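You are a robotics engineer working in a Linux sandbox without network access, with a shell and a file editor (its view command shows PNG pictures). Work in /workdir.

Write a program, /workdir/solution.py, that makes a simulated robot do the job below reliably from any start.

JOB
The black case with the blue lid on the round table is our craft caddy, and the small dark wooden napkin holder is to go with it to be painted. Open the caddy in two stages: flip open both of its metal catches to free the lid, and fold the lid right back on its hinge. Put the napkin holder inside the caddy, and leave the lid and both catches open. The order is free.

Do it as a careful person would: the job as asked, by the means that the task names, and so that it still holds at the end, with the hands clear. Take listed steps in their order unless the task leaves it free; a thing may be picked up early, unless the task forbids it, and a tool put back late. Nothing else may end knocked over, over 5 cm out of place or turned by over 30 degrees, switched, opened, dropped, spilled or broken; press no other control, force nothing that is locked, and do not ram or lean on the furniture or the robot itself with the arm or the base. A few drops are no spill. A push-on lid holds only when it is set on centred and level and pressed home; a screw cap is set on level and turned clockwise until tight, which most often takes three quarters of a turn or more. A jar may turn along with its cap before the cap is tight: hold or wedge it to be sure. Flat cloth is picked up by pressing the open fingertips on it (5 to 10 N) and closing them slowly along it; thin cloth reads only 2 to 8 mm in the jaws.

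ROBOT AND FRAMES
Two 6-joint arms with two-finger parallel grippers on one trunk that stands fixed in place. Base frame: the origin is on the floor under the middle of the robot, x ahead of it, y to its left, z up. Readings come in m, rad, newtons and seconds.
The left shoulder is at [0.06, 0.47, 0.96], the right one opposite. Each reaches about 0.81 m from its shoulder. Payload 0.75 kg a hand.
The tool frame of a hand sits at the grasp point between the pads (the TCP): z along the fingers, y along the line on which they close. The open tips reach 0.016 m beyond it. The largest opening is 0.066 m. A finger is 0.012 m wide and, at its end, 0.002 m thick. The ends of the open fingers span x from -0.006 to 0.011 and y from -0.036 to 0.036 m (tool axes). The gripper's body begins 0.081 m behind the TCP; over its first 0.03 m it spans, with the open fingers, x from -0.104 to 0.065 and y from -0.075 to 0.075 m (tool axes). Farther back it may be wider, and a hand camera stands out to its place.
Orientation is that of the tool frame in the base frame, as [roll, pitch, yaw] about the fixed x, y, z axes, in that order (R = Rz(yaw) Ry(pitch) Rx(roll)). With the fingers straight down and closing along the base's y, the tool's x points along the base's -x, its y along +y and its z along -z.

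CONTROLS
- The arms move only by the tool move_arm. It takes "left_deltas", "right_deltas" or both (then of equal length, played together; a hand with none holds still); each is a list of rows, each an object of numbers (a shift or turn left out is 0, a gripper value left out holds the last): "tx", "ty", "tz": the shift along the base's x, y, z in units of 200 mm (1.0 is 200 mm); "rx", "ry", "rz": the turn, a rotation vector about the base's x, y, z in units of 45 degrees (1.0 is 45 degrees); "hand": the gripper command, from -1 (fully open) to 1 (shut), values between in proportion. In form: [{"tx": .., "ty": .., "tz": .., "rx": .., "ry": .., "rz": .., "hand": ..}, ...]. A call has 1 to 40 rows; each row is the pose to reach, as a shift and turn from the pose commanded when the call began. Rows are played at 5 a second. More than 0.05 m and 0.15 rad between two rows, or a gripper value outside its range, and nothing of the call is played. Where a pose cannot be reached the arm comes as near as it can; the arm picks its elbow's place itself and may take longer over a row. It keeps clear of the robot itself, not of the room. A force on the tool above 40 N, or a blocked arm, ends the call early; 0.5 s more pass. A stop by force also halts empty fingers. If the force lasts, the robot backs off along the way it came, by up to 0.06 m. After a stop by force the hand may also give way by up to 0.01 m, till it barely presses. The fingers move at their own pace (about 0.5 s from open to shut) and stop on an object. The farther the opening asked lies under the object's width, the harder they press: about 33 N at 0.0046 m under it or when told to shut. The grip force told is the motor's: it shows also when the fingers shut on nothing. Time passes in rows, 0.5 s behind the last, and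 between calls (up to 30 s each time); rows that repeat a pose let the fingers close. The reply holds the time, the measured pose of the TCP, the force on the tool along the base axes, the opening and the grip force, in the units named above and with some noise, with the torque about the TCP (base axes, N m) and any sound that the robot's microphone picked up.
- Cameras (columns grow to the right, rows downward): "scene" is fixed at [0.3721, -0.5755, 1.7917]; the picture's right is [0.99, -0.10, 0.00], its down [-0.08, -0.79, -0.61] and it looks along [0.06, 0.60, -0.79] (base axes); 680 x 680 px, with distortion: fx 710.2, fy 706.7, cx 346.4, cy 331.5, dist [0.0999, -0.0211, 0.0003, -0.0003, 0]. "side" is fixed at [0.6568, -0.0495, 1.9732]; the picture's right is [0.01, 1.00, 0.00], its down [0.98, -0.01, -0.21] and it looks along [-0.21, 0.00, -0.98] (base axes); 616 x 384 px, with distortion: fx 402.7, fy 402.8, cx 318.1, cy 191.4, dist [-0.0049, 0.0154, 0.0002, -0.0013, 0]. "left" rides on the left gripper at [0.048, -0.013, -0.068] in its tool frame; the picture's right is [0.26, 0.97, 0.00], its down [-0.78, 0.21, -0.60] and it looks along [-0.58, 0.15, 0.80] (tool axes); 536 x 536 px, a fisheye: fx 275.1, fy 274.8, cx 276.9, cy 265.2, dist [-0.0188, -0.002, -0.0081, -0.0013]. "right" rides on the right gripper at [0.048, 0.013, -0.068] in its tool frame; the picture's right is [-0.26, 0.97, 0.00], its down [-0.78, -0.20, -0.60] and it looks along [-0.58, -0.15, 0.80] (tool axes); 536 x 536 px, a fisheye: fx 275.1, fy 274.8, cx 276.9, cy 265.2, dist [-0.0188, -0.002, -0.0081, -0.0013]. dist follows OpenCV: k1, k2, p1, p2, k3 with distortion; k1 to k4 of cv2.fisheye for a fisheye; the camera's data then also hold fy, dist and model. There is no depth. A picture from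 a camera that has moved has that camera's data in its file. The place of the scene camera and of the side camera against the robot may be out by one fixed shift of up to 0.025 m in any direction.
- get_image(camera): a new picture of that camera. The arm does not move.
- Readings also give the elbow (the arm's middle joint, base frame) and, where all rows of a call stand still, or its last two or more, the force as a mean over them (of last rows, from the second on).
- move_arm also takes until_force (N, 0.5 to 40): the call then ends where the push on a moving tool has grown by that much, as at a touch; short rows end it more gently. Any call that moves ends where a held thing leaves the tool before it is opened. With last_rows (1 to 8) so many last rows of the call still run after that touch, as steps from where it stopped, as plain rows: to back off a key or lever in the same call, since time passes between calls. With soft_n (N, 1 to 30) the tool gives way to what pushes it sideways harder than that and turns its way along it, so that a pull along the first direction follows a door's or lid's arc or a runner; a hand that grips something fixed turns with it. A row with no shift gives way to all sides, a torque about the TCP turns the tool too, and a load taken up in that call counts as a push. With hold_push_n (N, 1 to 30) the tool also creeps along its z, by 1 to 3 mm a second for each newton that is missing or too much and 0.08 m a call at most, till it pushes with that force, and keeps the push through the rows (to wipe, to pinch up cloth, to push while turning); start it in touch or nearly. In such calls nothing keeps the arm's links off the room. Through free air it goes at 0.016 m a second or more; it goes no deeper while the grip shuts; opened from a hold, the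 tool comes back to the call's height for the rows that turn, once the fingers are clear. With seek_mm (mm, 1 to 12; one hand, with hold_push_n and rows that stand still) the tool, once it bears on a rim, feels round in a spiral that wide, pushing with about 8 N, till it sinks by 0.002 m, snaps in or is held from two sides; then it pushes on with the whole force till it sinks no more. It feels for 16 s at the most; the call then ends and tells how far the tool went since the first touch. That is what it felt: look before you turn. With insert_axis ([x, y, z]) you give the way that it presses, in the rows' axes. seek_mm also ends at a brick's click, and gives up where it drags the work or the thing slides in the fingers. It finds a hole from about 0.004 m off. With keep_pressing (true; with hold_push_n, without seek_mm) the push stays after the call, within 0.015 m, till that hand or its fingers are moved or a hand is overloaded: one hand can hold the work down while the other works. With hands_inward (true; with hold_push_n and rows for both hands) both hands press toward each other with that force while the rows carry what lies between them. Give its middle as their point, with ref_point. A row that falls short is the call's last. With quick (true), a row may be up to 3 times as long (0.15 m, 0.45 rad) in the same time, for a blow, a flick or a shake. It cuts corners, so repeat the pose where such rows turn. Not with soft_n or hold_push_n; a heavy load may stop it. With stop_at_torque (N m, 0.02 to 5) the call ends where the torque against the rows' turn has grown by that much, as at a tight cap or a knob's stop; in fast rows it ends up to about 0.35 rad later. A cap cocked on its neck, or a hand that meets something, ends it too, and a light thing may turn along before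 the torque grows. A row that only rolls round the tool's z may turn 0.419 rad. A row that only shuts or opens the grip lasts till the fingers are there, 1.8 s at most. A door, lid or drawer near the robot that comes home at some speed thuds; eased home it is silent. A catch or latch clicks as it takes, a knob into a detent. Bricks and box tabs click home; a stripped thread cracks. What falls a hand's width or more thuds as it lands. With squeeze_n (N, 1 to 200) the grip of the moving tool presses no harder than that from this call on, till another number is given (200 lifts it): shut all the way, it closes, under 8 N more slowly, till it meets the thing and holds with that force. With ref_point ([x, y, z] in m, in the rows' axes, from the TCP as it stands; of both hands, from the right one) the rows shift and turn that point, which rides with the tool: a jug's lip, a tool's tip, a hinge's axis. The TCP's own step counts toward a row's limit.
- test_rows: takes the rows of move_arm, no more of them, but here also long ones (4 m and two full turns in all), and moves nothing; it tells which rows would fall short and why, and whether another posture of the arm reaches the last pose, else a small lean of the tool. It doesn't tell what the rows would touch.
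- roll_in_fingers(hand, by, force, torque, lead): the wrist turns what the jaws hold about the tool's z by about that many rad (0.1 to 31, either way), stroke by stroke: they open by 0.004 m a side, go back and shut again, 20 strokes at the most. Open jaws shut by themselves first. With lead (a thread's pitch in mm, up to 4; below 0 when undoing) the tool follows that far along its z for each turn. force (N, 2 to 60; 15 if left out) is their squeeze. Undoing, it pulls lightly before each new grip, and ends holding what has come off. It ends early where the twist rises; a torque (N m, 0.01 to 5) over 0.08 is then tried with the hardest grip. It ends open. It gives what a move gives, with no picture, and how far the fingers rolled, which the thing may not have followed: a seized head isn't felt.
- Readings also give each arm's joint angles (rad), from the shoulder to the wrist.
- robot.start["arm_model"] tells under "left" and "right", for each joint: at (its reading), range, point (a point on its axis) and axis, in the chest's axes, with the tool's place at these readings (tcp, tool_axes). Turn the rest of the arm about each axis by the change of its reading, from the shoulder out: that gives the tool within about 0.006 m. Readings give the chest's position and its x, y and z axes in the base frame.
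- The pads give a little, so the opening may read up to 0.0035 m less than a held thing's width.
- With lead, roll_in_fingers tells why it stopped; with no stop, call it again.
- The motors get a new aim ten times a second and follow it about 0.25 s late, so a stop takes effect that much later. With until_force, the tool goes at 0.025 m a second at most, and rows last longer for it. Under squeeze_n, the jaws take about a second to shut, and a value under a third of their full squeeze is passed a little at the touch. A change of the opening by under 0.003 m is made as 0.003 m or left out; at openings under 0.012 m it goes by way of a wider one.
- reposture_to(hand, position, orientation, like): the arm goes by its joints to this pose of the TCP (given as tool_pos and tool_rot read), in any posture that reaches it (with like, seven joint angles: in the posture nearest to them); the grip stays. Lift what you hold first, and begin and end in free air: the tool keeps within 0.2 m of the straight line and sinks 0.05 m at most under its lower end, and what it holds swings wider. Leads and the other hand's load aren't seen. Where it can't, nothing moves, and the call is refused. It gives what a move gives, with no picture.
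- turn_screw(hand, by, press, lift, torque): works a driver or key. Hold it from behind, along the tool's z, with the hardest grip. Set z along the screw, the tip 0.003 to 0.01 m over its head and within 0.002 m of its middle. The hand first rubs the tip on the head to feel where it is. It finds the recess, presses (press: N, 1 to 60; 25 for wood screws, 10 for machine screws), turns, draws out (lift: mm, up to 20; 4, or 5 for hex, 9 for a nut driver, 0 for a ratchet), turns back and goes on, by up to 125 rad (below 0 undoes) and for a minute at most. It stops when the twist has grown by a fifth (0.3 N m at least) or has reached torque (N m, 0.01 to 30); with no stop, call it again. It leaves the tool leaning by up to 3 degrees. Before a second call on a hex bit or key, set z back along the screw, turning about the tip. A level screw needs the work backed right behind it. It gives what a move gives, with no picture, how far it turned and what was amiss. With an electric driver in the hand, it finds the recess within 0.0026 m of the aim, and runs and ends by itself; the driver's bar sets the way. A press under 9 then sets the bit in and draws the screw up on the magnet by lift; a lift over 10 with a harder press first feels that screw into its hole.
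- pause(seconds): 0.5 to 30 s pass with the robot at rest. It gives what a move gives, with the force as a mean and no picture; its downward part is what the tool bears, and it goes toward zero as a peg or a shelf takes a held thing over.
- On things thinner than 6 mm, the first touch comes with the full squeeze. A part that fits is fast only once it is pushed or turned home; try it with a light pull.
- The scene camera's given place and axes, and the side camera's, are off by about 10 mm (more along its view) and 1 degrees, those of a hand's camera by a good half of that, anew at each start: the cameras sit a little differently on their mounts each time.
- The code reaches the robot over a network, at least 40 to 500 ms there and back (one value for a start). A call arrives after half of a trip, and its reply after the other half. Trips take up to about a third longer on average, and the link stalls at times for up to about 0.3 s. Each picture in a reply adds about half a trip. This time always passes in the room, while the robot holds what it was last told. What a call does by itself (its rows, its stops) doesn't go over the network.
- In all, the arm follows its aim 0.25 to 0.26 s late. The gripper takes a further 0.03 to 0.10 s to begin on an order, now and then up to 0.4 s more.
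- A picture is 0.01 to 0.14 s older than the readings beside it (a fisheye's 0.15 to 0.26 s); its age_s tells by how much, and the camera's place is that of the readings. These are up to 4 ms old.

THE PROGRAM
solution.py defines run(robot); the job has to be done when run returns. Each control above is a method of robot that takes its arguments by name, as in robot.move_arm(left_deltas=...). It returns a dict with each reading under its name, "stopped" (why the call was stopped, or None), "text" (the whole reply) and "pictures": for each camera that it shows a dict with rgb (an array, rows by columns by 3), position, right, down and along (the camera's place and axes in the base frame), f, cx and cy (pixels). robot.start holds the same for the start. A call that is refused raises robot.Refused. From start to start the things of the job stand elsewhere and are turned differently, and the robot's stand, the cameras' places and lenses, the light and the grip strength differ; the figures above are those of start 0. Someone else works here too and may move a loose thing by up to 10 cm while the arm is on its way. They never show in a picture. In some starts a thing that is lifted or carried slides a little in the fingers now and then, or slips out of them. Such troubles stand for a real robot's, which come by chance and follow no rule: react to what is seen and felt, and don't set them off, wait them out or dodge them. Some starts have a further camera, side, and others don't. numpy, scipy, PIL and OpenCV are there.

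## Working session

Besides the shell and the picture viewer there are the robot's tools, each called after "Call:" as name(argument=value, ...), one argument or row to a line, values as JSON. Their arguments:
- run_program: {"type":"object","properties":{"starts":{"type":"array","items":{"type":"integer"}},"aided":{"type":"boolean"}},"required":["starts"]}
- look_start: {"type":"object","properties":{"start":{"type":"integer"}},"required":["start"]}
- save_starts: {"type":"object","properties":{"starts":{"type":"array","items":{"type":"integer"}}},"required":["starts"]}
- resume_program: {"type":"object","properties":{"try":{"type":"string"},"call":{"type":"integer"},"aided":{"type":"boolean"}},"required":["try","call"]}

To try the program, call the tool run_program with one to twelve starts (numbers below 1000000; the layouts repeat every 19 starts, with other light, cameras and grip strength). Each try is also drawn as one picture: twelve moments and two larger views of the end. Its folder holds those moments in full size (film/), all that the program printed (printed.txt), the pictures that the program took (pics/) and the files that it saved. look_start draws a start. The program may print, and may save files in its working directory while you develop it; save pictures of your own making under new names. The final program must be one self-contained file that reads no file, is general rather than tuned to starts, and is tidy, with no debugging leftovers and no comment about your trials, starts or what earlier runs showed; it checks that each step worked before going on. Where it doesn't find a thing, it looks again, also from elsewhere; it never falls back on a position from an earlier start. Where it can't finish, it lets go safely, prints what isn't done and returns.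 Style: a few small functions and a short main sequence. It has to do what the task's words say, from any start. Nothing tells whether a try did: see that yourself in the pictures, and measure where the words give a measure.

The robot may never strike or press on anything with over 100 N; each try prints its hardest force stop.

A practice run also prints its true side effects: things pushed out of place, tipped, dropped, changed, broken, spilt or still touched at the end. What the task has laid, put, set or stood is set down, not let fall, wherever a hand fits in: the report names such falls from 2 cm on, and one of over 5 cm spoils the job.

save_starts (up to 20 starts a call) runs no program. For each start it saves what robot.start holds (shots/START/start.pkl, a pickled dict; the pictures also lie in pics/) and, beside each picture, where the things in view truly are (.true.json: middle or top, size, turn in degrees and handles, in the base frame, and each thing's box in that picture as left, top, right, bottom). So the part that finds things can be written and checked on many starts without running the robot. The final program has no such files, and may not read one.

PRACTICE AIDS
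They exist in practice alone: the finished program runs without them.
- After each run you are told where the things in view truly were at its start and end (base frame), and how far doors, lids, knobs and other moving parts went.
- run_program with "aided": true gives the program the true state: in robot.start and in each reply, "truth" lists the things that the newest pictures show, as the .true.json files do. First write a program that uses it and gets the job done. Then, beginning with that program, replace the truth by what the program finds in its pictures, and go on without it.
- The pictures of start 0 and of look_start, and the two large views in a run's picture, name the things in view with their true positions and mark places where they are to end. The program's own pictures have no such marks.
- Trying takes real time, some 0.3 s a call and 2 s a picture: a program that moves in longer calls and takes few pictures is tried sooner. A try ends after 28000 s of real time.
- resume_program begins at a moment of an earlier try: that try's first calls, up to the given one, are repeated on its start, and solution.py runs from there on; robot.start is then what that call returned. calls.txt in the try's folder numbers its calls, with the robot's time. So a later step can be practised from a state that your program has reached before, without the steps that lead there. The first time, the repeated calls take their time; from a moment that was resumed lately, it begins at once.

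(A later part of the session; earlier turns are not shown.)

```bash
cd /workdir; cat src/4_arm.py src/5_job.py
```

```text
# ---------------------------------------------------------------- an arm

EMPTY, PLATE = 0.0015, 0.012


def sag(side, q):
    """How far the soft joints come to rest from their aim: by weight, and by friction when they were turning forward."""
    heights = apply(links(side, q + np.eye(7, 6, -1))[1], [-0.09 * UP])[:, 0, 2]
    lever = np.degrees(heights[0] - heights[1:])
    return np.array([lever * [0, 2.7, 1.25, 3.8, 2.5, 0],
                     -np.abs(lever) * [0, 2.17, 1.04, 2.2, 0.54, 0] - [0.16, 0.06, 0.12, 0.08, 0.17, 0.2]])


def difference(A, B):
    """The turn, and the shift of the fingertips, that lead from tool pose B to A."""
    return np.r_[rotvec(A @ inv(B)), apply(A, TIP) - apply(B, TIP)]


def in_reach(side, T):
    """T, leaned about the fingertips toward the shoulder if the arm is too short for it."""
    wrist = apply(T, -WRIST * UP) - SHOULDER[side]
    over = norm(wrist) - 0.598
    if over <= 0:
        return T
    axis = np.cross(T[:3, 2], wrist / norm(wrist))
    return spin(axis / norm(axis), min(12, np.degrees(over / WRIST / norm(axis))), apply(T, TIP)) @ T


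class Arm:
    """Moves the true hand. That lies off the readings by the errors of the joints' zeros, and by a small offset."""

    def __init__(self, robot, side):
        self.robot, self.side, self.reply = robot, side, robot.start
        self.aim, self.aim_known = self.reading(), False
        self.opening, self.load = WIDE, None
        self.zeros, self.doubt, self.offset = np.zeros(6), spread(1, 1, 1, 2, 2, 2), np.zeros(3)
        self.way, self.extra_sag = np.zeros(6), np.zeros((2, 6))
        self.eye, self.eye_match = None, -1
        self.find_eye(Picture(robot.start["pictures"][side]))

    def reading(self):
        return pose(self.reply[self.side + "_tool_pos"], Rotation.from_euler("xyz", self.reply[self.side + "_tool_rot"]))

    def angles(self):
        return joints(self.side, self.reading())[0] + self.zeros

    def tool(self):
        return shift(self.offset) @ links(self.side, self.angles())[1]

    def width(self):
        return self.reply[self.side + "_width"]

    def above(self, T):
        return difference(self.tool(), T)[5]

    def find_eye(self, picture):
        """Find the tool's pose in the frame of its camera, from where that sees the open fingers."""
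        fingers = finger_shape(self.width())
        moves = shift(grid(*[np.arange(-0.012, 0.013, 0.0015)] * 2, np.arange(-0.024, 0.025, 0.002)) @ picture.pose[:3, :3].T)
        tool = picture.search("dark", fingers, self.reading(), moves, 4)
        tool, match = picture.fit("dark", fingers, tool, spread(*[0.005] * 3, *[0.01] * 3), picture.pose, (8, 5, 3, 3))
        if match > self.eye_match:
            self.eye, self.eye_match = inv(picture.pose) @ tool, match

    def picture(self):
        reply = self.robot.get_image(camera=self.side)
        picture = Picture(reply["pictures"][self.side])
        if self.width() > 0.06 and self.eye_match < 0.8:
            self.find_eye(picture)
        picture.pose = self.tool() @ inv(self.eye)
        carried = [] if self.load is None else placed(self.load, HOLDER)
        picture.cover = placed(self.eye, finger_shape(self.width()) + carried, IGNORED)
        return picture

    def look_at_load(self):
        """See how the holder lies in the fingers, and tell whether that is as it was thought."""
        picture, tool, thought = self.picture(), self.tool(), self.load
        picture.cover = picture.cover[:-len(HOLDER)]
        T, match = find_in_hand(picture, tool, tool @ self.load)
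        if match > 0.5:
            self.load = inv(tool) @ T
        return (apart(thought, self.load) < (0.008, 6)).all()

    def check_load(self):
        if not self.look_at_load():
            raise Setback("the napkin holder has slid in the fingers")

    def leverage(self):
        """How the tool turns and shifts with a degree of each joint."""
        here, *turned = links(self.side, self.angles() + np.eye(7, 6, -1))[1]
        return np.column_stack([difference(T, here) for T in turned])

    def slack(self):
        """Covariance of the tool's pose."""
        return self.leverage() @ self.doubt @ self.leverage().T + spread(*[0.008] * 3, *[0.005] * 3)

    def correct(self, tool, slack):
        """Take note that the tool was seen at this pose: a step of a Kalman filter for the zeros."""
        J = self.leverage()
        gain = self.doubt @ J.T @ inv(slack)
        self.zeros = self.zeros + gain @ difference(tool, shift(-self.offset) @ self.tool())
        self.doubt = self.doubt - gain @ J @ self.doubt
        self.offset = self.offset + difference(tool, self.tool())[3:]

    def play(self, aims, openings):
        """Send the aims as they are; tells whether the robot played them all."""
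        for i in range(0, len(aims), 40):
            rows = [dict(zip(("tx", "ty", "tz", "rx", "ry", "rz", "hand"), map(float, [
                *(T - self.aim)[:3, 3] / 0.2, *rotvec(T @ inv(self.aim)) / (np.pi / 4), 1 - 2 * opening / WIDE])))
                for T, opening in zip(aims[i:i + 40], openings[i:i + 40])]
            self.reply = self.robot.move_arm(**{self.side + "_deltas": rows})
            self.aim, self.opening = aims[i + len(rows) - 1], openings[i + len(rows) - 1]
            if self.load is not None and self.width() < EMPTY:
                self.load = None
                raise Setback("the napkin holder slipped out of the fingers")
            if self.reply["stopped"] or "out of reach" in self.reply["text"]:
                self.aim, self.aim_known = self.reading(), False
                return False
        return True

    def angles_for(self, T):
        return joints(self.side, in_reach(self.side, shift(-self.offset) @ T))[0]

    def aims_for(self, goals):
        """Aims that bring the soft arm through the goals."""
        aims, before = [self.aim], self.angles()
        for q in map(self.angles_for, goals):
            self.way, before = np.clip(self.way + (q - before) / 0.1, -1, 1), q
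            weight, friction = sag(self.side, q) + self.extra_sag
            aim = q - self.zeros - weight - self.way * friction
            aim[2] = max(aim[2], 9)
            aims += between(aims[-1], links(self.side, aim)[1], 0.048, 0.145)
        return aims[1:] + aims[-1:]

    def move(self, path, opening=None, step=0.03):
        """Follow the path. Joint friction can trip the force stop, so go on as long as there is progress."""
        goals = [T for A, B in zip([self.tool(), *path], path) for T in between(A, B, step, 0.12)]
        opening, left = self.opening if opening is None else opening, np.inf
        while not self.play(aims := self.aims_for(goals), [opening] * len(aims)):
            goals = goals[np.argmin([norm(difference(T, self.tool()) * np.repeat([0.15, 1], 3)) for T in goals]):]
            if (apart(goals[-1], self.tool()) < (0.004, 6)).all():
                return
            if len(goals) >= left:
                raise Setback(f"the {self.side} arm is blocked")
            left = len(goals)

    def settle(self, path, opening=None, step=0.03, within=0.002):
        """Follow the path through free air, and learn how the joints sag till the hand rests on its end."""
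        for _ in range(5):
            self.move(path, opening, step)
            if not self.aim_known or np.abs(self.angles() - self.angles_for(path[-1])).max() > 2.5:
                self.renew_aim(path[-1])
            error = np.clip(self.angles() - self.angles_for(path[-1]), -1.5, 1.5)
            self.extra_sag = np.clip(self.extra_sag + 0.4 * np.array([error, error * self.way]), -1.5, 1.5)
            if norm(difference(self.tool(), path[-1])[3:]) < within:
                return
            path = path[-1:]

    def travel(self, goal, blocks, opening=None):
        """Go to the goal by a way that is clear of the blocks."""
        way = route(self.side, self.tool(), goal, blocks, max(self.opening, opening or 0), self.load)
        if not self.aim_known or opening not in (None, self.opening):
            self.settle(way[:4], step=0.042, within=0.02)
            way = way[4:]
        self.settle(way, opening, 0.042, 0.008)

    def renew_aim(self, goal):
        """Rows count from the robot's last aim, which isn't told at the start or after a stop: set it outright."""
        aim = self.aims_for([goal])[-1]
        self.reply = self.robot.reposture_to(hand=self.side, position=aim[:3, 3].tolist(),
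                                             orientation=Rotation.from_matrix(aim[:3, :3]).as_euler("xyz").tolist(),
                                             like=list(self.reply[self.side + "_joint angles"]))
        self.aim, self.aim_known = aim, not self.reply["stopped"]

    def press(self, T, force):
        """Come down on T till the soft arm presses there with about that force."""
        depth = max(force * norm((T[:3, 3] - SHOULDER[self.side])[:2])**2 / 240, 0.005)
        for _ in range(4):
            goal = shift((min(self.above(T), 0.005) - depth) * UP) @ T
            self.move([goal], step=0.01)
            if self.above(goal) > 0.7 * depth:
                return

    def grip(self, *openings, sink=0.0):
        """Work the fingers through the openings while the arm holds still, or sinks so far in each row."""
        openings += openings[-1:] * 2
        aims = shift(np.outer(np.arange(1, len(openings) + 1), -sink * UP)) @ self.aim
        if not self.play(aims, openings):
            self.play([self.aim] * 3, openings[-3:])


# ---------------------------------------------------------------- what is known of the table

LOOKOUTS = list(grid([0.52], (0.28, 0.05, -0.4), [TABLE]))


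class Table(Scene):
    """The things on the table as they were last seen, and the arms that work on them."""

    def __init__(self, robot):
        super().__init__()
        self.robot = robot
        self.arms = {side: Arm(robot, side) for side in SHOULDER}
        self.cameras, self.touched = {}, False
        self.home = self.picked_at = self.at_work = None

    def carrier(self):
        return next((arm for arm in self.arms.values() if arm.load is not None), None)

    def free_sides(self):
        return [side for side, arm in self.arms.items() if arm.load is None]

    def park(self, side):
        arm, goal = self.arms[side], links(side, PARKED)[1]
        if apart(arm.tool(), goal)[0] > 0.05:
            arm.travel(goal, self.blocks(), WIDE if arm.load is None else None)

    def withdraw(self):
        for side in SHOULDER:
            self.park(side)

    def bring(self, side, goal, opening=None, height=0.04):
        """Get the other arm out of the way and bring this one to the goal."""
        self.park(OTHER[side])
        self.arms[side].travel(goal, self.blocks(height), opening)
        return self.arms[side]

    def overlook(self, point, sides=()):
        """Bring the empty hand that does it most easily to where it looks down on the point."""
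        plans = [plan_view(self, side, self.arms[side].eye, point) for side in sides or self.free_sides()]
        plan = feasible(min(plans, key=lambda p: p.cost), "a good place to look from")
        return self.bring(plan.side, plan.path[0], WIDE)

    def fixed_picture(self, name):
        picture = Picture(self.robot.get_image(camera=name)["pictures"][name])
        picture.pose = self.cameras.get(name, picture.pose)
        return picture

    def views(self, points=()):
        """Pictures of the table, each with how far off a thing may seem in it: from fixed cameras, then from the hands."""
        for name in self.cameras:
            yield self.fixed_picture(name), ON_TABLE
        for point in points:
            yield self.overlook(point).picture(), SEEN_FROM_HAND

    def survey(self):
        """Find the caddy, and set the fixed cameras right by it and by a hand's view of it."""
        pictures = {name: self.fixed_picture(name) for name in sorted(set(self.robot.start["pictures"]) - set(SHOULDER))}
        seen = {name: T for name in pictures for T, match in [find_caddy(pictures[name])] if match > 0.5}
        self.caddy = level(next(iter(seen.values())) if seen else self.look_round())
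        arm = self.overlook(apply(self.caddy, LID_TOP * UP))
        self.register(arm, 0.056, spread(0, 0, 0.015, 0.03, 0.03, 0))
        error = arm.offset * [1, 1, 0]
        arm.offset = arm.offset - error
        self.caddy = self.home = shift(-error) @ self.caddy
        self.cameras = {name: self.caddy @ inv(T) @ pictures[name].pose for name, T in seen.items() if apart(T, self.caddy)[1] < 15}
        for name, picture in pictures.items():
            picture.pose = self.cameras.get(name, picture.pose)
        pictures.update({side: Picture(self.robot.start["pictures"][side]) for side in SHOULDER})
        self.clutter = [p for picture in pictures.values() for p in find_clutter(self.behind_caddy(picture))]

    def look_round(self):
        for y in (-0.2, 0.1):
            T, match = find_caddy(self.overlook(np.array([0.55, y, TABLE + LID_TOP])).picture())
            if match > 0.4:
                return T
        raise Setback("the caddy is not to be seen")

    def register(self, arm, reach=0.016, caddy_slack=0, least=0.3):
        """Learn from the hand's view of the caddy where the hand truly is. Returns the picture."""
        picture = arm.picture()
        tool, slack = arm.tool(), arm.slack() + caddy_slack
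        T = picture.search("blue", self.shape(), self.caddy, slides(reach, 0.008), 8)
        T, match = picture.fit("blue", self.shape(), T, slack, shift(apply(tool, TIP)), shifted=(T - self.caddy)[:3, 3])
        if match < least:
            raise Setback("the hand doesn't see the caddy where it should be")
        arm.correct(self.caddy @ inv(T) @ tool, slack)
        picture.pose = self.caddy @ inv(T) @ picture.pose
        return picture

    def spot_caddy(self, picture, slack):
        """Where the picture shows the caddy, or None."""
        fits = [picture.fit("blue", self.shape(), self.caddy, slack, reaches=(12, 8, 5, 4, 3))]
        T = picture.search("blue", self.shape(), self.caddy, slides(0.152, 0.008, (-12, -6, 0, 6, 12), self.caddy[:3, 3]), 5)
        fits += [picture.fit("blue", self.shape(), T, slack, reaches=(12, 8, 5, 4, 3))]
        T, match = max(fits, key=lambda f: f[1])
        return level(T) if match > 0.45 else None

    def glance(self):
        """Where a fixed camera shows the caddy; where it is expected if an arm hides it."""
        return next((T for view in self.views() if (T := self.spot_caddy(*view)) is not None), self.caddy)

    def track(self):
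        """See where the caddy stands now. A move that isn't the robot's own gives it a new home."""
        for picture, slack in self.views([apply(self.caddy, RIM * UP)]):
            T = self.spot_caddy(picture, slack)
            if T is not None:
                if not self.touched and apart(T, self.caddy)[0] > 0.02:
                    self.home = T @ inv(self.caddy) @ self.home
< truncated lines 302-365 >
...the ground near which the holder may lie: where it was left, in the caddy, and at dark shapes."""
        if self.holder is not None:
            middle = apply(self.holder, HOLDER_MIDDLE)
            yield np.r_[middle[:2], TABLE + FLOOR * self.in_caddy(middle)]
        yield from filter(self.in_caddy, apply(self.caddy, grid((-0.08, 0.08), [0], [FLOOR])))
        self.withdraw()
        for picture, _ in self.views(LOOKOUTS):
            yield from (T[:3, 3] for T, _ in islice(dark_shapes(self.behind_caddy(picture), self.caddy), 1))

    def holder_stowed(self):
        self.find_holder()
        return self.in_caddy(apply(self.holder, HOLDER_MIDDLE))


# ---------------------------------------------------------------- sliding the caddy into reach and back

def take_handle(arm, path):
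    """Come down astride the carrying handle till the fingertips touch the lid, and grip it."""
    arm.settle(path[1:2], 0.05)
    arm.press(path[2], 4)
    arm.grip(0)
    if not 0.012 < arm.width() < 0.032:
        arm.grip(0.05)
        arm.move(path[1::-1])
        raise Setback("the fingers missed the caddy's handle")


def slide_caddy(table, target):
    """Slide the caddy by its handle, and on by as much as it lags behind the soft arm."""
    plan = plan_slide(table, target)
    arm = table.approach(plan, "the caddy's handle")
    take_handle(arm, plan.path)
    goal = shift(arm.above(plan.path[2]) * UP) @ plan.path[3]
    try:
        arm.move([goal], step=0.008)
        table.caddy = target
        lag = target @ inv(table.glance())
        if (apart(lag @ target, target) < (0.03, 12)).all():
            arm.move([lag @ goal], step=0.004)
    finally:
        arm.grip(0.05)
    arm.move([arm.tool() @ inv(plan.path[3]) @ plan.path[4]])
    table.track()
    if apart(table.caddy, target)[0] > 0.025:
        raise Setback("the caddy didn't come along")


def make_reachable(table, cost_in, centre, radii, turns):
    """Slide the caddy to a place round centre if it has strayed from there, or if that makes the coming work much easier."""
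    strayed = (apart(table.caddy, centre) > (max(radii) + 0.008, max(turns) + 5)).any()
    least, choice = IMPOSSIBLE if strayed else cost_in(table, IMPOSSIBLE) - 3, None
    if least < 4:
        return
    for turn, (radius, angle) in product(turns, [(0, 0), *product(radii, range(100, 261, 20))]):
        target = shift(apply(spin(UP, angle), radius * U)) @ centre @ spin(UP, turn)
        cost = (apart(target, table.home) / (0.03, 10)).sum() + crowding(table, target)
        if cost < least:
            cost += plan_slide(table, target).cost / 2
        if cost < least:
            cost += cost_in(table.but(caddy=target), least - cost)
        if cost < least:
            least, choice = cost, target
    if choice is not None:
        slide_caddy(table, choice)


# ---------------------------------------------------------------- the catches

def land(arm, near, on_lid, inward, force):
    """Press the fingertips on the lid; land them anew if they skid inward."""
    nudge = 0
    for _ in range(3):
        arm.settle([shift(nudge * inward) @ near], 0)
        arm.press(shift(nudge * inward) @ on_lid, force)
        skid = difference(arm.tool(), on_lid)[3:] @ inward
        if skid < 0.0025:
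            return
        nudge -= min(skid, 0.003)


def unwedge(arm, caddy, on_lid):
    """Free a fingertip that is wedged at the hook's edge, by taking the hook along round its arc."""
    edge = np.array([0, HOOK_EDGE, LID_TOP])
    arc = apply(spin(U, np.arange(15, 91, 15), PIVOT), [edge])[:, 0] - edge
    arm.move(shift(arc @ caddy[:3, :3].T) @ on_lid, 0, step=0.012)
    arm.move([shift(0.08 * UP) @ arm.tool()])


def release_catch(table, u, attempt):
    """Press the shut fingertips on the lid behind the hook and spread them: one holds the caddy, one pushes the hook."""
    plan, inward = plan_release(table, u), table.caddy[:3, 1]
    arm = table.approach(plan, "a catch")
    above, near, on_lid = shift((0, 0.002, -0.002)[attempt % 3] * inward) @ plan.path
    land(arm, near, on_lid, inward, 20 if attempt else 16)
    arm.grip(*np.linspace(0.013, 0.055, 7), sink=0.0005)
    if 0.016 < arm.width() < 0.045:
        unwedge(arm, table.caddy, on_lid)
    arm.move([near, above])
    arm.grip(WIDE)
    table.track()
    table.read_catch(arm, u)
    if table.catches[u] < FREE:
        raise Setback("a catch stays shut")


def fold_catch(table, u):
    """Push the freed catch out and down till the fingertip rests on it at its stop."""
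    plan = plan_fold(table, u)
    arm = table.approach(plan, "a catch")
    arm.settle(plan.path[1:2], 0, within=0.004)
    for stroke in (plan.path[2:4], plan.path[4:9], plan.path[9:-2]):
        arm.move(stroke, step=0.012)
        held_up = arm.above(stroke[-1])
        if held_up > 0.007:
            break
    at_stop = held_up > 0.005 and apply(arm.tool(), TIP)[2] < TABLE + RIM + 0.015
    arm.settle([shift(0.03 * UP) @ arm.tool(), plan.path[-1]], within=0.01)
    arm.grip(WIDE)
    table.track()
    if table.lid == 0:
        table.read_catch(arm, u)
    if table.catches[u] < FREE or not at_stop:
        raise Setback("a catch isn't right open")
    table.catches[u] = CATCH_OPEN


def catch_cost(u, scene, limit):
    """How hard the work that is left on that catch would be, if that is under the limit."""
    cost = 1.5 * plan_release(scene, u).cost if scene.catches[u] < FREE else 0
    return max(cost, 1.5 * plan_fold(scene, u).cost) if cost < limit else cost


def open_catch(table, attempt, u):
    table.track()
    make_reachable(table, partial(catch_cost, u), table.caddy, np.arange(0.025, 0.16, 0.025), [0])
    if table.catches[u] < FREE:
        release_catch(table, u, attempt)
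    fold_catch(table, u)


# ---------------------------------------------------------------- the lid

def swing_by_fingertips(arm, path):
    arm.settle(path[1:2], 0)
    arm.move(path[2:], step=0.012)


def swing_by_handle(arm, path):
    """Aim higher by as much as the lid's weight holds the soft arm down. Past upright, the lid is let down on the open fingertips."""
    take_handle(arm, path)
    try:
        ajar = shift(0.01 * UP) @ path[3]
        arm.move([ajar], step=0.012)
        arm.move(shift(np.outer((1, 0.7, 0.25, 0, 0), -arm.above(ajar) * UP)) @ path[4:-3], step=0.012)
    finally:
        arm.grip(0.045)
    arm.move(path[-3:], step=0.012)


def plan_lid(scene, sides):
    """The easier way to swing the lid: a plan, and the function that carries it out."""
    if scene.lid > 0:
        return plan_push(scene, sides), swing_by_fingertips
    return min((plan_lip(scene, sides), swing_by_fingertips), (plan_handle(scene, sides), swing_by_handle), key=lambda p: p[0].cost)


def lid_first_cost(scene, limit):
    cost = plan_lid(scene, scene.free_sides())[0].cost
    if cost < limit and scene.holder is not None:
        cost += plan_pick(scene.but(lid=LID_OPEN), SHOULDER)[0] / 4
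    return cost


def holder_first_cost(scene, limit):
    """How hard the rest is if one hand takes the holder out of the lid's way first; and that hand."""
    options = [(IMPOSSIBLE, None)]
    for side in SHOULDER if scene.holder is not None and limit > 4 else ():
        cost = 4 + plan_lid(scene.but(holder=None), [OTHER[side]])[0].cost
        options.append((cost + plan_pick(scene, [side])[0] / 4 if cost < limit else cost, side))
    return min(options, key=lambda o: o[0])


def lid_cost(scene, limit):
    cost = lid_first_cost(scene, limit)
    return min(cost, holder_first_cost(scene, min(cost, limit))[0])


def open_lid(table, attempt):
    if attempt:
        table.read_lid()
    table.track()
    if table.lid == LID_OPEN:
        return
    if table.carrier() is None:
        table.find_holder()
    if table.lid == 0:
        make_reachable(table, lid_cost, table.home, [0.026], [0, -14, 14])
    late = lid_first_cost(table, IMPOSSIBLE)
    early, side = holder_first_cost(table, late)
    if early < late:
        pick_holder(table, [side])
    plan, swing = plan_lid(table, table.free_sides())
    swing(table.approach(plan, "the lid"), plan.path)
    table.lid = LID_OPEN
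    table.park(plan.side)
    table.read_lid()
    table.track()
    if table.lid != LID_OPEN:
        raise Setback("the lid isn't right back")


# ---------------------------------------------------------------- the napkin holder

def take_plate(arm, holder, grip):
    """Go in on the holder with that grip and shut the fingers; draw back if they miss."""
    before, halfway, on_plate = pick_path(holder, grip)[1:4]
    arm.settle([before], AJAR, within=0.003)
    arm.move([halfway], step=0.015)
    arm.move([on_plate], 0.022, step=0.006)
    arm.grip(0)
    if not EMPTY < arm.width() < PLATE:
        arm.grip(0.026)
        arm.move([before])
        raise Setback("the fingers missed the napkin holder")
    arm.load = inv(grip)


def pick_holder(table, sides):
    """Look at the holder from close by, and take it by one of its plates."""
    cost, side, grip = plan_pick(table, sides)
    if cost == IMPOSSIBLE:
        raise Setback("the napkin holder is out of reach")
    arm = table.bring(side, pick_path(table.holder, grip)[0], WIDE, height=0)
    T, match = find_nearby(table.behind_caddy(arm.picture()), HOLDER, table.holder, 0.015)
    if match < 0.5:
        raise Setback("the napkin holder is not where it was")
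    take_plate(arm, T, grip)
    table.holder, table.picked_at = None, table.holder
    arm.move(feasible(plan_lift(table, side, arm.tool(), arm.load), "a way to lift the napkin holder").path, step=0.015)


def hand_over(table, giver, grip, stand):
    """Hold the holder out at stand, let the other hand look at it and take it with that grip, and draw back."""
    taker, given = table.arms[OTHER[giver.side]], stand @ inv(giver.load)
    table.bring(giver.side, given, height=0).check_load()
    blocks = table.but(holder=stand).blocks(0) + [(given, (-0.105, -0.06, -0.25), (0.065, 0.06, -0.06))]
    taker.travel(stand @ grip @ shift(-0.1 * UP), blocks, WIDE)
    shape = HOLDER + placed(inv(giver.load), finger_shape(giver.width()), IGNORED)
    T, match = find_nearby(taker.picture(), shape, giver.tool() @ giver.load, 0.024)
    if match < 0.65:
        giver.check_load()
    take_plate(taker, T if match > 0.45 else stand, grip)
    giver.load = None
    giver.grip(0.026)
    giver.move([given @ shift(-0.08 * UP)], step=0.02)
    taker.look_at_load()


def landing(tool, load, ground):
    """Poses near tool that bring the holder's lower end down on the ground, and then the other."""
    holder = tool @ load
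    ends = apply(holder, [-0.05 * U, 0.05 * U])
    tilt = np.degrees(np.arcsin(holder[2, 0]))
    arc = apply(spin(holder[:3, 1], np.linspace(0, tilt, 4), apply(tool, TIP)), ends[[ends[:, 2].argmin()]])[:, 0]
    return shift([*arc[-1, :2], ground] - arc) @ tool


def set_down(arm, path, ground, leeway):
    """Lower the holder along the path till it stands on the ground, at most leeway too high; let go and draw back.

    Returns the pose in which it was left."""
    try:
        arm.settle([path[0], shift(0.035 * UP) @ landing(path[2], arm.load, ground)[0]], step=0.02, within=0.004)
        for _ in range(3):
            arc = landing(path[2], arm.load, ground)
            arm.move(arc, step=0.01)
            arm.press(arc[-1], 5)
            arm.look_at_load()
            if apply(arm.tool() @ arm.load, [-0.05 * U, 0.05 * U])[:, 2].max() < ground + leeway:
                break
        else:
            raise Setback("the napkin holder doesn't get down to the ground")
        arm.move([shift(-0.002 * UP) @ arm.tool()])
        stand, arm.load = arm.tool() @ arm.load, None
        arm.grip(0.015, 0.026)
        return stand
    finally:
        arm.move([shift(0.05 * UP) @ arm.tool(), path[0]], step=0.02)


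def put_back(table, attempt):
    """Stand the holder on the table again if a hand has it."""
    if arm := table.carrier():
        plan = feasible(plan_put_back(table, arm.side, inv(arm.load), table.picked_at), "a free place on the table")
        table.holder = set_down(table.bring(arm.side, plan.path[0], height=0), plan.path, TABLE, 0.015 + 0.005 * attempt)


def deliver(table, attempt):
    """Take the holder into the caddy, by way of the other hand if need be."""
    arm = table.carrier()
    arm.look_at_load()
    [(cost, grip, stand)] = plan_delivery(table, arm.side, arm.tool() @ arm.load, inv(arm.load)[None], PIVOTS)
    if cost == IMPOSSIBLE:
        put_back(table, attempt)
        raise Setback("the napkin holder has to be gripped anew")
    if grip is not None:
        hand_over(table, arm, grip, stand)
    arm = table.carrier()
    plan = plan_place(table, arm.side, inv(arm.load), PIVOTS)
    table.holder = set_down(table.approach(plan, "the inside of the caddy"), plan.path, TABLE + FLOOR, 0.013 + 0.003 * attempt)


def stow_holder(table, attempt):
    table.track()
    if table.carrier() is None:
        if table.holder_stowed():
            return
        pick_holder(table, SHOULDER)
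    deliver(table, attempt)
    if not table.holder_stowed():
        raise Setback("the napkin holder is not in the caddy")


# ---------------------------------------------------------------- the job

def look_over(table, attempt):
    table.survey()
    table.find_holder()


def check_catches(table, attempt):
    """Fold a catch down once more if the holder stood so close to it that it may have been nudged."""
    table.track()
    for u in CATCHES:
        if distance(apply(table.picked_at, HOLDER_POINTS), [table.catch_block(u)]).min() < 0.04:
            fold_catch(table, u)


def finish(table, attempt):
    """Get the hands empty and clear."""
    put_back(table, attempt)
    table.withdraw()


def persist(table, attempts, step, *args):
    """Try the step till it works, and tell whether it did."""
    table.mishaps.clear()
    for attempt in range(attempts):
        table.at_work = None
        try:
            step(table, attempt, *args)
            return True
        except (Setback, table.robot.Refused) as setback:
            print(f"Setback: {setback}.")
            table.mishaps[table.at_work] += 1
    return False


def run(robot):
    table = Table(robot)
    if not persist(table, 3, look_over):
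        print("Not done: nothing, as the caddy and the napkin holder were not both found.")
    elif not all(persist(table, 7, open_catch, u) for u in sorted(CATCHES, key=lambda u: -apply(table.caddy, u * U)[0])):
        print("Not done: a catch, the lid and the napkin holder.")
    elif not persist(table, 5, open_lid):
        print("Not done: the lid and the napkin holder.")
    elif not persist(table, 8, stow_holder):
        print("Not done: the napkin holder is not in the caddy.")
    elif not persist(table, 3, check_catches):
        print("Not made sure: that both catches are still right open.")
    if not persist(table, 5, finish):
        print("Not done: the hands are not clear.")
```

```bash
cd /workdir; sed -n 100,180p src/5_job.py; cat dev/wrap.py; cat dev/mk.sh; cat dev/res.sh; cat dev/p8.py; cat dev/lay.py
```

```text
    def glance(self):
        """Where a fixed camera shows the caddy; where it is expected if an arm hides it."""
        return next((T for view in self.views() if (T := self.spot_caddy(*view)) is not None), self.caddy)

    def track(self):
        """See where the caddy stands now. A move that isn't the robot's own gives it a new home."""
        for picture, slack in self.views([apply(self.caddy, RIM * UP)]):
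            T = self.spot_caddy(picture, slack)
            if T is not None:
                if not self.touched and apart(T, self.caddy)[0] > 0.02:
                    self.home = T @ inv(self.caddy) @ self.home
                self.caddy, self.touched = T, False
                return
        raise Setback("the caddy is not to be seen")

    def approach(self, plan, what):
        """Bring the hand to the start of the plan, and make sure from there of where the caddy is."""
        empty = self.arms[feasible(plan, what).side].load is None
        arm = self.bring(plan.side, plan.path[0], WIDE if empty else None, 0.04 * empty)
        if (apart(self.glance(), self.caddy) > (0.015, 4)).any():
            raise Setback("the caddy has been moved")
        if not empty:
            arm.check_load()
        if self.lid == 0:
            self.register(arm)
        else:
            with suppress(Setback):
                self.register(arm, 0.024, least=0.55)
        self.touched, self.at_work = True, plan.side
        return arm

    def read_catch(self, arm, u):
        """See from the hand how much of the lid the hook still covers."""
        angles = (FREED, 12.0, 6.0, 0.0)
        self.catches[u] = FREED
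        picture = self.register(arm)
        shapes = [caddy_shape({**self.catches, u: a}, 0) for a in angles]
        points = grid(u + np.linspace(-0.012, 0.012, 7), np.linspace(-0.135, -0.078, 39), (0.15, 0.165, 0.183))
        self.catches[u] = angles[picture.likeliest(self.caddy, shapes, points)]

    def read_lid(self):
        angles = (0.0, 55.0, 65.0, 75.0, 85.0, LID_OPEN)
        points = apply(lid_turn(angles), grid(np.linspace(-0.18, 0.18, 19), np.linspace(-0.09, 0.09, 10), [0.15])).reshape(-1, 3)
        picture, _ = next(self.views([apply(self.caddy, RIM * UP)]))
        self.lid = angles[picture.likeliest(self.caddy, [caddy_shape(self.catches, a) for a in angles], points)]

    def behind_caddy(self, picture):
        """The picture, with the caddy noted as something that hides part of it."""
        picture.cover = picture.cover + placed(inv(picture.pose) @ self.caddy, self.shape(), IGNORED)
        return picture

    def find_holder(self):
        """See where the holder is now. Once a hand has had it, it may lie anywhere, and on any of its sides."""
        for T in self.standing_holders() if self.picked_at is None else self.lying_holders():
            self.holder = T
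            return
        raise Setback("the napkin holder is not to be seen")

    def standing_holders(self):
        near = [] if self.holder is None else [self.holder[:3, 3]]
        for picture, slack in self.views(near + LOOKOUTS):
            T, match = find_standing(self.behind_caddy(picture), self.caddy, slack)
            if match > 0.55:
                yield level(T)

    def lying_holders(self):
        for point in self.likely_spots():
            with suppress(Setback):
                picture = self.overlook(point).picture()
                T, match = find_lying(picture if self.in_caddy(point) else self.behind_caddy(picture), point)
                if match > (0.55 if self.in_caddy(point) else 0.66):
                    yield T

    def likely_spots(self):
        """Points of the ground near which the holder may lie: where it was left, in the caddy, and at dark shapes."""
        if self.holder is not None:
            middle = apply(self.holder, HOLDER_MIDDLE)
            yield np.r_[middle[:2], TABLE + FLOOR * self.in_caddy(middle)]
        yield from filter(self.in_caddy, apply(self.caddy, grid((-0.08, 0.08), [0], [FLOOR])))
        self.withdraw()
        for picture, _ in self.views(LOOKOUTS):


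# ======== DEV WRAPPER
import builtins, time, pickle, traceback, functools, inspect
np.set_printoptions(precision=1, suppress=True, linewidth=200)
_S = {'n': 0, 'truth': {}, 'table': None, 'calls': 0}
def log(*a):
    with open('log.txt', 'a') as f: builtins.print(*a, file=f)
def print(*a):
    builtins.print(*a); log('PRINT', *a)
def _note(r):
    _S['calls'] += 1
    for x in r.get('truth') or []: _S['truth'][x['name']] = x
def _state():
    T = _S['truth']
    if not T: return ''
    return 'TRUE ' + ' '.join(f"{T[k]['now']:.0f}" for k in sorted(T) if 'tool box' in k and 'now' in T[k]) + ''.join(
        f" {k[:3]}{T[k].get('centre')}{T[k].get('yaw', T[k].get('turn', ''))}/{T[k].get('tilt')}" for k in ('tool box', 'napkin holder') if k in T)
def _p(T):
    return 'None' if T is None else f"({T[0,3]:.3f},{T[1,3]:.3f},{np.degrees(np.arctan2(T[1,0],T[0,0])):.0f})"
class _Robot:
    def __init__(s, r): s.r = r; s.start = r.start; s.Refused = r.Refused; _note(r.start)
    def __getattr__(s, k):
        def call(**kw):
            r = getattr(s.r, k)(**kw); _note(r)
            if k != 'get_image':
                for l in r['text'].split('\n'):
                    if 'out of reach' in l or not l.startswith(('time', 'left', 'right', 'chest', 'stops so', 'stopped in')): log('     >', l[:200])
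            return r
        return call
def _wrap(owner, name, after):
    f = owner[name] if isinstance(owner, dict) else getattr(owner, name)
    @functools.wraps(f)
    def g(*a, **k):
        r = f(*a, **k); after(r, *a, **k); return r
    if isinstance(owner, dict): owner[name] = g
    else: setattr(owner, name, g)
def _before(name):
    f = globals()[name]
    @functools.wraps(f)
    def g(*a, **k):
        log(f"== {name} #{_S['calls']-1}", *[x for x in a if isinstance(x, (int, float))]); return f(*a, **k)
    globals()[name] = g
def _tip(arm):
    t = _S['table']
    return '' if t is None or t.caddy is None else (1000 * apply(inv(t.caddy) @ arm.tool(), TIP)).round().astype(int)
def _played(r, arm, aims, op, **k):
    r = None if r else (arm.reply['stopped'] or 'short')
    log(f"  .{arm.side[0]} #{_S['calls']-1} n{len(aims)} tip{_tip(arm)} F{np.round(arm.reply[arm.side + '_ft_force']).astype(int)} w{1000*arm.width():.1f} d{joints(arm.side, arm.reading())[1]:.3f}", (r or '').replace('the force on the tool passed its limit', 'F')[:50])
_wrap(Arm, 'play', _played)
_wrap(Arm, 'move', lambda r, arm, path, *a, **k: log('    ~err', (1000 * difference(arm.tool(), path[-1])[3:]).round().astype(int), *arm.extra_sag))
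_wrap(Arm, 'press', lambda r, arm, T, f: log(f"  pressed {f} above {1000*arm.above(T):.1f} tip{_tip(arm)} F{np.round(arm.reply[arm.side + '_ft_force']).astype(int)};"))
_wrap(Arm, 'renew_aim', lambda r, arm, g: log('    ~renew', (1000 * difference(arm.reading(), arm.aim)[3:]).round().astype(int)))
_wrap(Arm, 'find_eye', lambda r, arm, p: log('  eye', arm.side, 1000 * (arm.eye - inv(p.pose) @ arm.reading())[:3, 3], f"m{_S['fit'][3][1]:.2f}"))
def _fitted(r, pic, channel, shape, T, slack, *a, **k): _S['fit'] = (pic, channel, shape, r); _S['pose'] = pic.pose
_wrap(Picture, 'fit', _fitted)
def _overlay(tag, pic, channel, shape, T):
    im = np.ascontiguousarray(np.asarray(pic.lens['rgb'])[..., ::-1])
    X, N, off, ok = pic.offsets(channel, placed(inv(pic.pose) @ T, shape), 3)
    for y, x, o, good in zip(*pic.pixels(X), off, ok):
        cv2.circle(im, (int(round(x)), int(round(y))), 1, (0, 255, 0) if good and abs(o) < 1.3 else (0, 255, 255) if good else (0, 0, 255), -1)
    cv2.imwrite(f"ov{_S['calls']-1:03d}_{tag}.jpg", im)
def _registered(pic, t, arm, *a, **k):
    log(f"  register {arm.side[0]} #{_S['calls']-1} m{_S['fit'][3][1]:.2f} new{_S['innov'][0]}{_S['innov'][1]} z{arm.zeros}")
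    _overlay('reg', pic, 'blue', t.shape(), t.caddy)
_wrap(Table, 'register', _registered)
_wrap(Table, 'survey', lambda r, t: log('  survey', _p(t.caddy), list(t.cameras), [(1000 * p[:2]).round() for p in t.clutter], _state()))
_wrap(Table, 'track', lambda r, t: log(f"  track m{_S['fit'][3][1]:.2f}", _p(t.caddy), f'away {1000*norm((t.caddy-t.home)[:3,3]):.0f}', _state()))
_wrap(Table, 'read_catch', lambda r, t, *a: log('  catches', list(t.catches.values())))
_wrap(Table, 'read_lid', lambda r, t: log('  lid', t.lid, _state()))
def _spotted(r, pic, *a):
    log(f"  holder m{r[1]:.2f}", _p(r[0]), '' if r[0] is None else f'z{r[0][2,3]:.3f}', _state())
    if r[0] is not None: _overlay('hold', pic, 'dark', HOLDER, r[0])
_wrap(globals(), 'find_standing', _spotted)
def _nearby(r, pic, shape, T, *a):
    log(f"  nearby #{_S['calls']-1} m{r[1]:.2f}", 1000 * (inv(T) @ r[0])[:3, 3], np.degrees(rotvec(inv(T) @ r[0])), _state())
    _overlay('near', pic, 'tint', shape, r[0])
    pickle.dump((pic.lens, pic.pose, [(s.points, s.kind) for s in pic.cover], [(s.points, s.kind) for s in shape], T, a, _S['truth'].get('napkin holder')), open(f"near{_S['calls']-1:03d}.pkl", 'wb'))
_wrap(globals(), 'find_nearby', _nearby)
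_wrap(Table, '__init__', lambda r, t, *a: _S.update(table=t))
_approach = Table.approach
def _approach2(t, plan, what):
    log(f'  plan {what} {plan.side} cost {plan.cost:.1f} z', np.array2string((inv(t.caddy) @ plan.path[2])[:3, 2], precision=2), f'd{joints(plan.side, plan.path)[1].max():.3f}')
    return _approach(t, plan, what)
Table.approach = _approach2
_wrap(globals(), 'plan_pick', lambda r, *a: log('  pick', f'{r[0]:.1f}', r[1], None if r[2] is None else round(np.degrees(np.arctan2(r[2][0,2], -r[2][2,2])))))
for _n in 'slide_caddy release_catch fold_catch open_lid swing_by_fingertips swing_by_handle pick_holder hand_over set_down'.split(): _before(_n)
def _routed(way, side, start, goal, blocks, opening, load):
    hand = hand_points(opening, 0) if load is None else np.vstack([hand_points(opening, 0), apply(load, HOLDER_POINTS)])
    g = np.minimum(distance(apply(way, hand), blocks).min(-1), arm_gap(side, way, blocks))
    log(f'    ~route {side[0]} legs {len(way)//12} gap min {1000*g.min():.0f} ends {1000*g[0]:.0f} {1000*g[-1]:.0f}')
_wrap(globals(), 'route', _routed)
_SAG = []
def _sagged(r, arm, path, *a, **k):
    _SAG.append((arm.side, inspect.stack()[2].function, joints(arm.side, arm.aim)[0], joints(arm.side, arm.reading())[0], arm.angles_for(path[-1]) - arm.zeros, arm.way.copy(), arm.aim_known, arm.load is not None))
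    pickle.dump(_SAG, open('sag.pkl', 'wb'))
_wrap(Arm, 'move', _sagged)
_correct = Arm.correct
def _correct2(arm, tool, slack):
    d = difference(tool, arm.tool()); _S['innov'] = (1000 * d[3:]).round().astype(int), np.degrees(d[:3]); _correct(arm, tool, slack)
Arm.correct = _correct2
def _held(r, pic, tool, T):
    log(f"  held #{_S['calls']-1} m{r[1]:.2f} tilt {np.degrees(np.arccos(min(1, r[0][2,2]))):.0f} tip", (1000*apply(inv(r[0])@tool,TIP)).round().astype(int), 'was', (1000*apply(inv(T)@tool,TIP)).round().astype(int), f'turn {apart(T, r[0])[1]:.0f}', (1000 * apply(r[0], 0.0375 * UP)).round().astype(int), _state().split('nap')[-1])
    _overlay('held', pic, 'tint', HOLDER, r[0])
    pickle.dump((pic.lens, pic.pose, [(s.points, s.kind) for s in pic.cover], tool, T, _S['truth'].get('napkin holder')), open(f"held{_S['calls']-1:03d}.pkl", 'wb'))
_wrap(globals(), 'find_in_hand', _held)
def _fallen(r, pic, point):
    log(f"  fallen #{_S['calls']-1} m{r[1]:.2f} at", (1000*point).round().astype(int), (1000 * apply(r[0], 0.0375 * UP)).round().astype(int), r[0][2, :3], _state().split('nap')[-1])
    _overlay('fall', pic, 'tint', HOLDER, r[0])
    pickle.dump((pic.lens, pic.pose, [(s.points, s.kind) for s in pic.cover], point, _S['truth'].get('napkin holder')), open(f"fall{_S['calls']-1:03d}.pkl", 'wb'))
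_wrap(globals(), 'find_lying', _fallen)
_wrap(globals(), 'plan_lift', lambda r, sc, side, tool, load: log(f'  lift {r.cost:.1f}', (1000 * (r.path[-1] - tool)[:3, 3]).round()))
_run = run
def run(robot):
    t0 = time.process_time()
    try: _run(_Robot(robot))
    except Exception: log(traceback.format_exc()); raise
    finally: log('END', _state(), f'cpu {time.process_time()-t0:.0f}s')
def _dump():
    t = _S['table']
    arms = {s: {k: v for k, v in vars(a).items() if k not in ('robot', 'reply')} for s, a in t.arms.items()}
    pickle.dump(({k: v for k, v in vars(t).items() if k not in ('robot', 'arms')}, arms), open(f"state{_S['calls']-1:03d}.pkl", 'wb'))
def _dumping(name):
    f = globals()[name]
    @functools.wraps(f)
    def g(*a, **k):
        _dump(); return f(*a, **k)
    globals()[name] = g
for _n in 'open_catch release_catch fold_catch open_lid swing_by_fingertips swing_by_handle stow_holder deliver check_catches'.split(): _dumping(_n)
def _restore(robot, blob):
    t = Table.__new__(Table); d, arms = pickle.loads(blob); vars(t).update(d); t.robot, t.arms = robot, {}
    for s, v in arms.items():
        a = Arm.__new__(Arm); vars(a).update(v); a.robot, a.reply = robot, robot.start; t.arms[s] = a
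    _S['table'] = t
    return t
#!/bin/bash
cd /workdir; cat src/[0-9]*.py > solution.py; [ "$1" = final ] || cat dev/wrap.py >> solution.py; python -c "import solution"
#!/bin/bash
# res.sh folder call body.py : build a resume program; body defines go(table)
cd /workdir; dev/mk.sh; cat $3 >> solution.py
python - >> solution.py <<P
import base64
print("import base64\n_BLOB = base64.b64decode(%r)" % base64.b64encode(open("$1/state%03d.pkl" % $2,'rb').read()))
print("def _run(robot):\n    _S['calls'] += $2\n    go(_restore(robot, _BLOB))")
P
python -c "import solution"
# offline: plan costs on random layouts
from lay import *; G=load(); globals().update(G); import sys,time
from multiprocessing import Pool
P=lambda t:shift([t[0],t[1],TABLE])@spin(UP,float(t[2]))
class Fake(Scene):
    def free_sides(self): return list(SHOULDER)
def layout(s):
    if s<19: return LAY[s]
    r=np.random.default_rng(s)
    while True:
        c=(r.uniform(.49,.65),r.uniform(-.3,.09),r.uniform(-195,15)); h=(r.uniform(.42,.62),r.uniform(.1,.39),r.uniform(-180,180))
        if min(np.hypot(c[0]-.06,c[1]-y) for y in (-.47,.47))>.70: continue
        if distance(apply(P(h),HOLDER_POINTS),[(P(c),(-.2,-.13,0),(.2,.106,.2))]).min()>.07 and from_edge(P(h))>.06: return c,h
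def one(s):
    c,h=layout(s); t=Fake(); t.caddy=t.home=P(c); t.holder=P(h); o=[f'{s:3} ({c[0]:.2f} {c[1]:.2f} {c[2]:.0f})']; W=[]
    def slide(t,target):
        p=plan_slide(t,target); o.append(f'S{p.cost:.1f}{p.side[0]}'); t.caddy=target; W.append(p.cost)
    G['slide_caddy']=slide
    for u in sorted(CATCHES,key=lambda u:-apply(t.caddy,u*U)[0]):
        make_reachable(t,partial(catch_cost,u),t.caddy,np.arange(0.025,0.16,0.025),[0])
        ps=plan_release(t,u),plan_fold(t,u); W+=[p.cost for p in ps]
        o.append('/'.join(f'{p.cost:.1f}{p.side[0]}' for p in ps)); t.catches[u]=CATCH_OPEN
    make_reachable(t,lid_cost,t.home,[0.026],[0,-14,14])
    l=lid_first_cost(t,np.inf); e=holder_first_cost(t,l)[0]; p,f=plan_lid(t,SHOULDER); o.append(f'away{1000*apart(t.caddy,t.home)[0]:.0f} late{l:.1f} early{e:.1f} {f.__name__[9:13]}{p.cost:.1f}{p.side[0]} d{joints(p.side,p.path)[1].max():.3f}')
    t.lid=LID_OPEN if l<=e else 0.0; c,sd,g=plan_pick(t,SHOULDER); o.append(f'pick{c:.1f}'); W+=[min(p.cost,e),c/4,100*apart(t.caddy,t.home)[0]]
    r=f'{max(W):4.1f} '+' '.join(o); print(r,flush=True); return r
if __name__=='__main__': Pool(2).map(one,[int(a) for a in sys.argv[1:]] or range(100,170),1)
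import numpy as np
LAY={0:((.515,-.152,-15),(.511,.102,-57)),1:((.527,-.061,-9),(.563,.248,-100)),2:((.496,-.01,-159),(.516,.269,-104)),3:((.637,-.144,-12),(.549,.182,-88)),4:((.528,-.177,-30),(.506,.264,-47)),5:((.519,.055,-176),(.48,.302,37)),6:((.649,-.195,-41),(.544,.286,60)),7:((.619,-.299,-170),(.569,.132,-155)),8:((.641,-.141,-115),(.617,.196,-10)),9:((.505,-.287,166),(.528,.26,-69)),10:((.558,-.055,2),(.529,.391,-44)),11:((.522,-.105,-136),(.541,.234,-49)),12:((.5,-.016,-101),(.484,.289,15)),13:((.539,.019,-56),(.569,.329,118)),14:((.492,.087,7),(.573,.325,-168)),15:((.638,-.226,-87),(.423,.143,110)),16:((.494,-.163,-178),(.548,.33,4)),17:((.589,.017,-172),(.491,.253,178)),18:((.612,-.103,-138),(.475,.3,103))}
def load(*names):
    import glob
    g={}; exec(''.join(open(f).read() for f in sorted(glob.glob('/workdir/src/[0-9]*.py'))),g); return g
```

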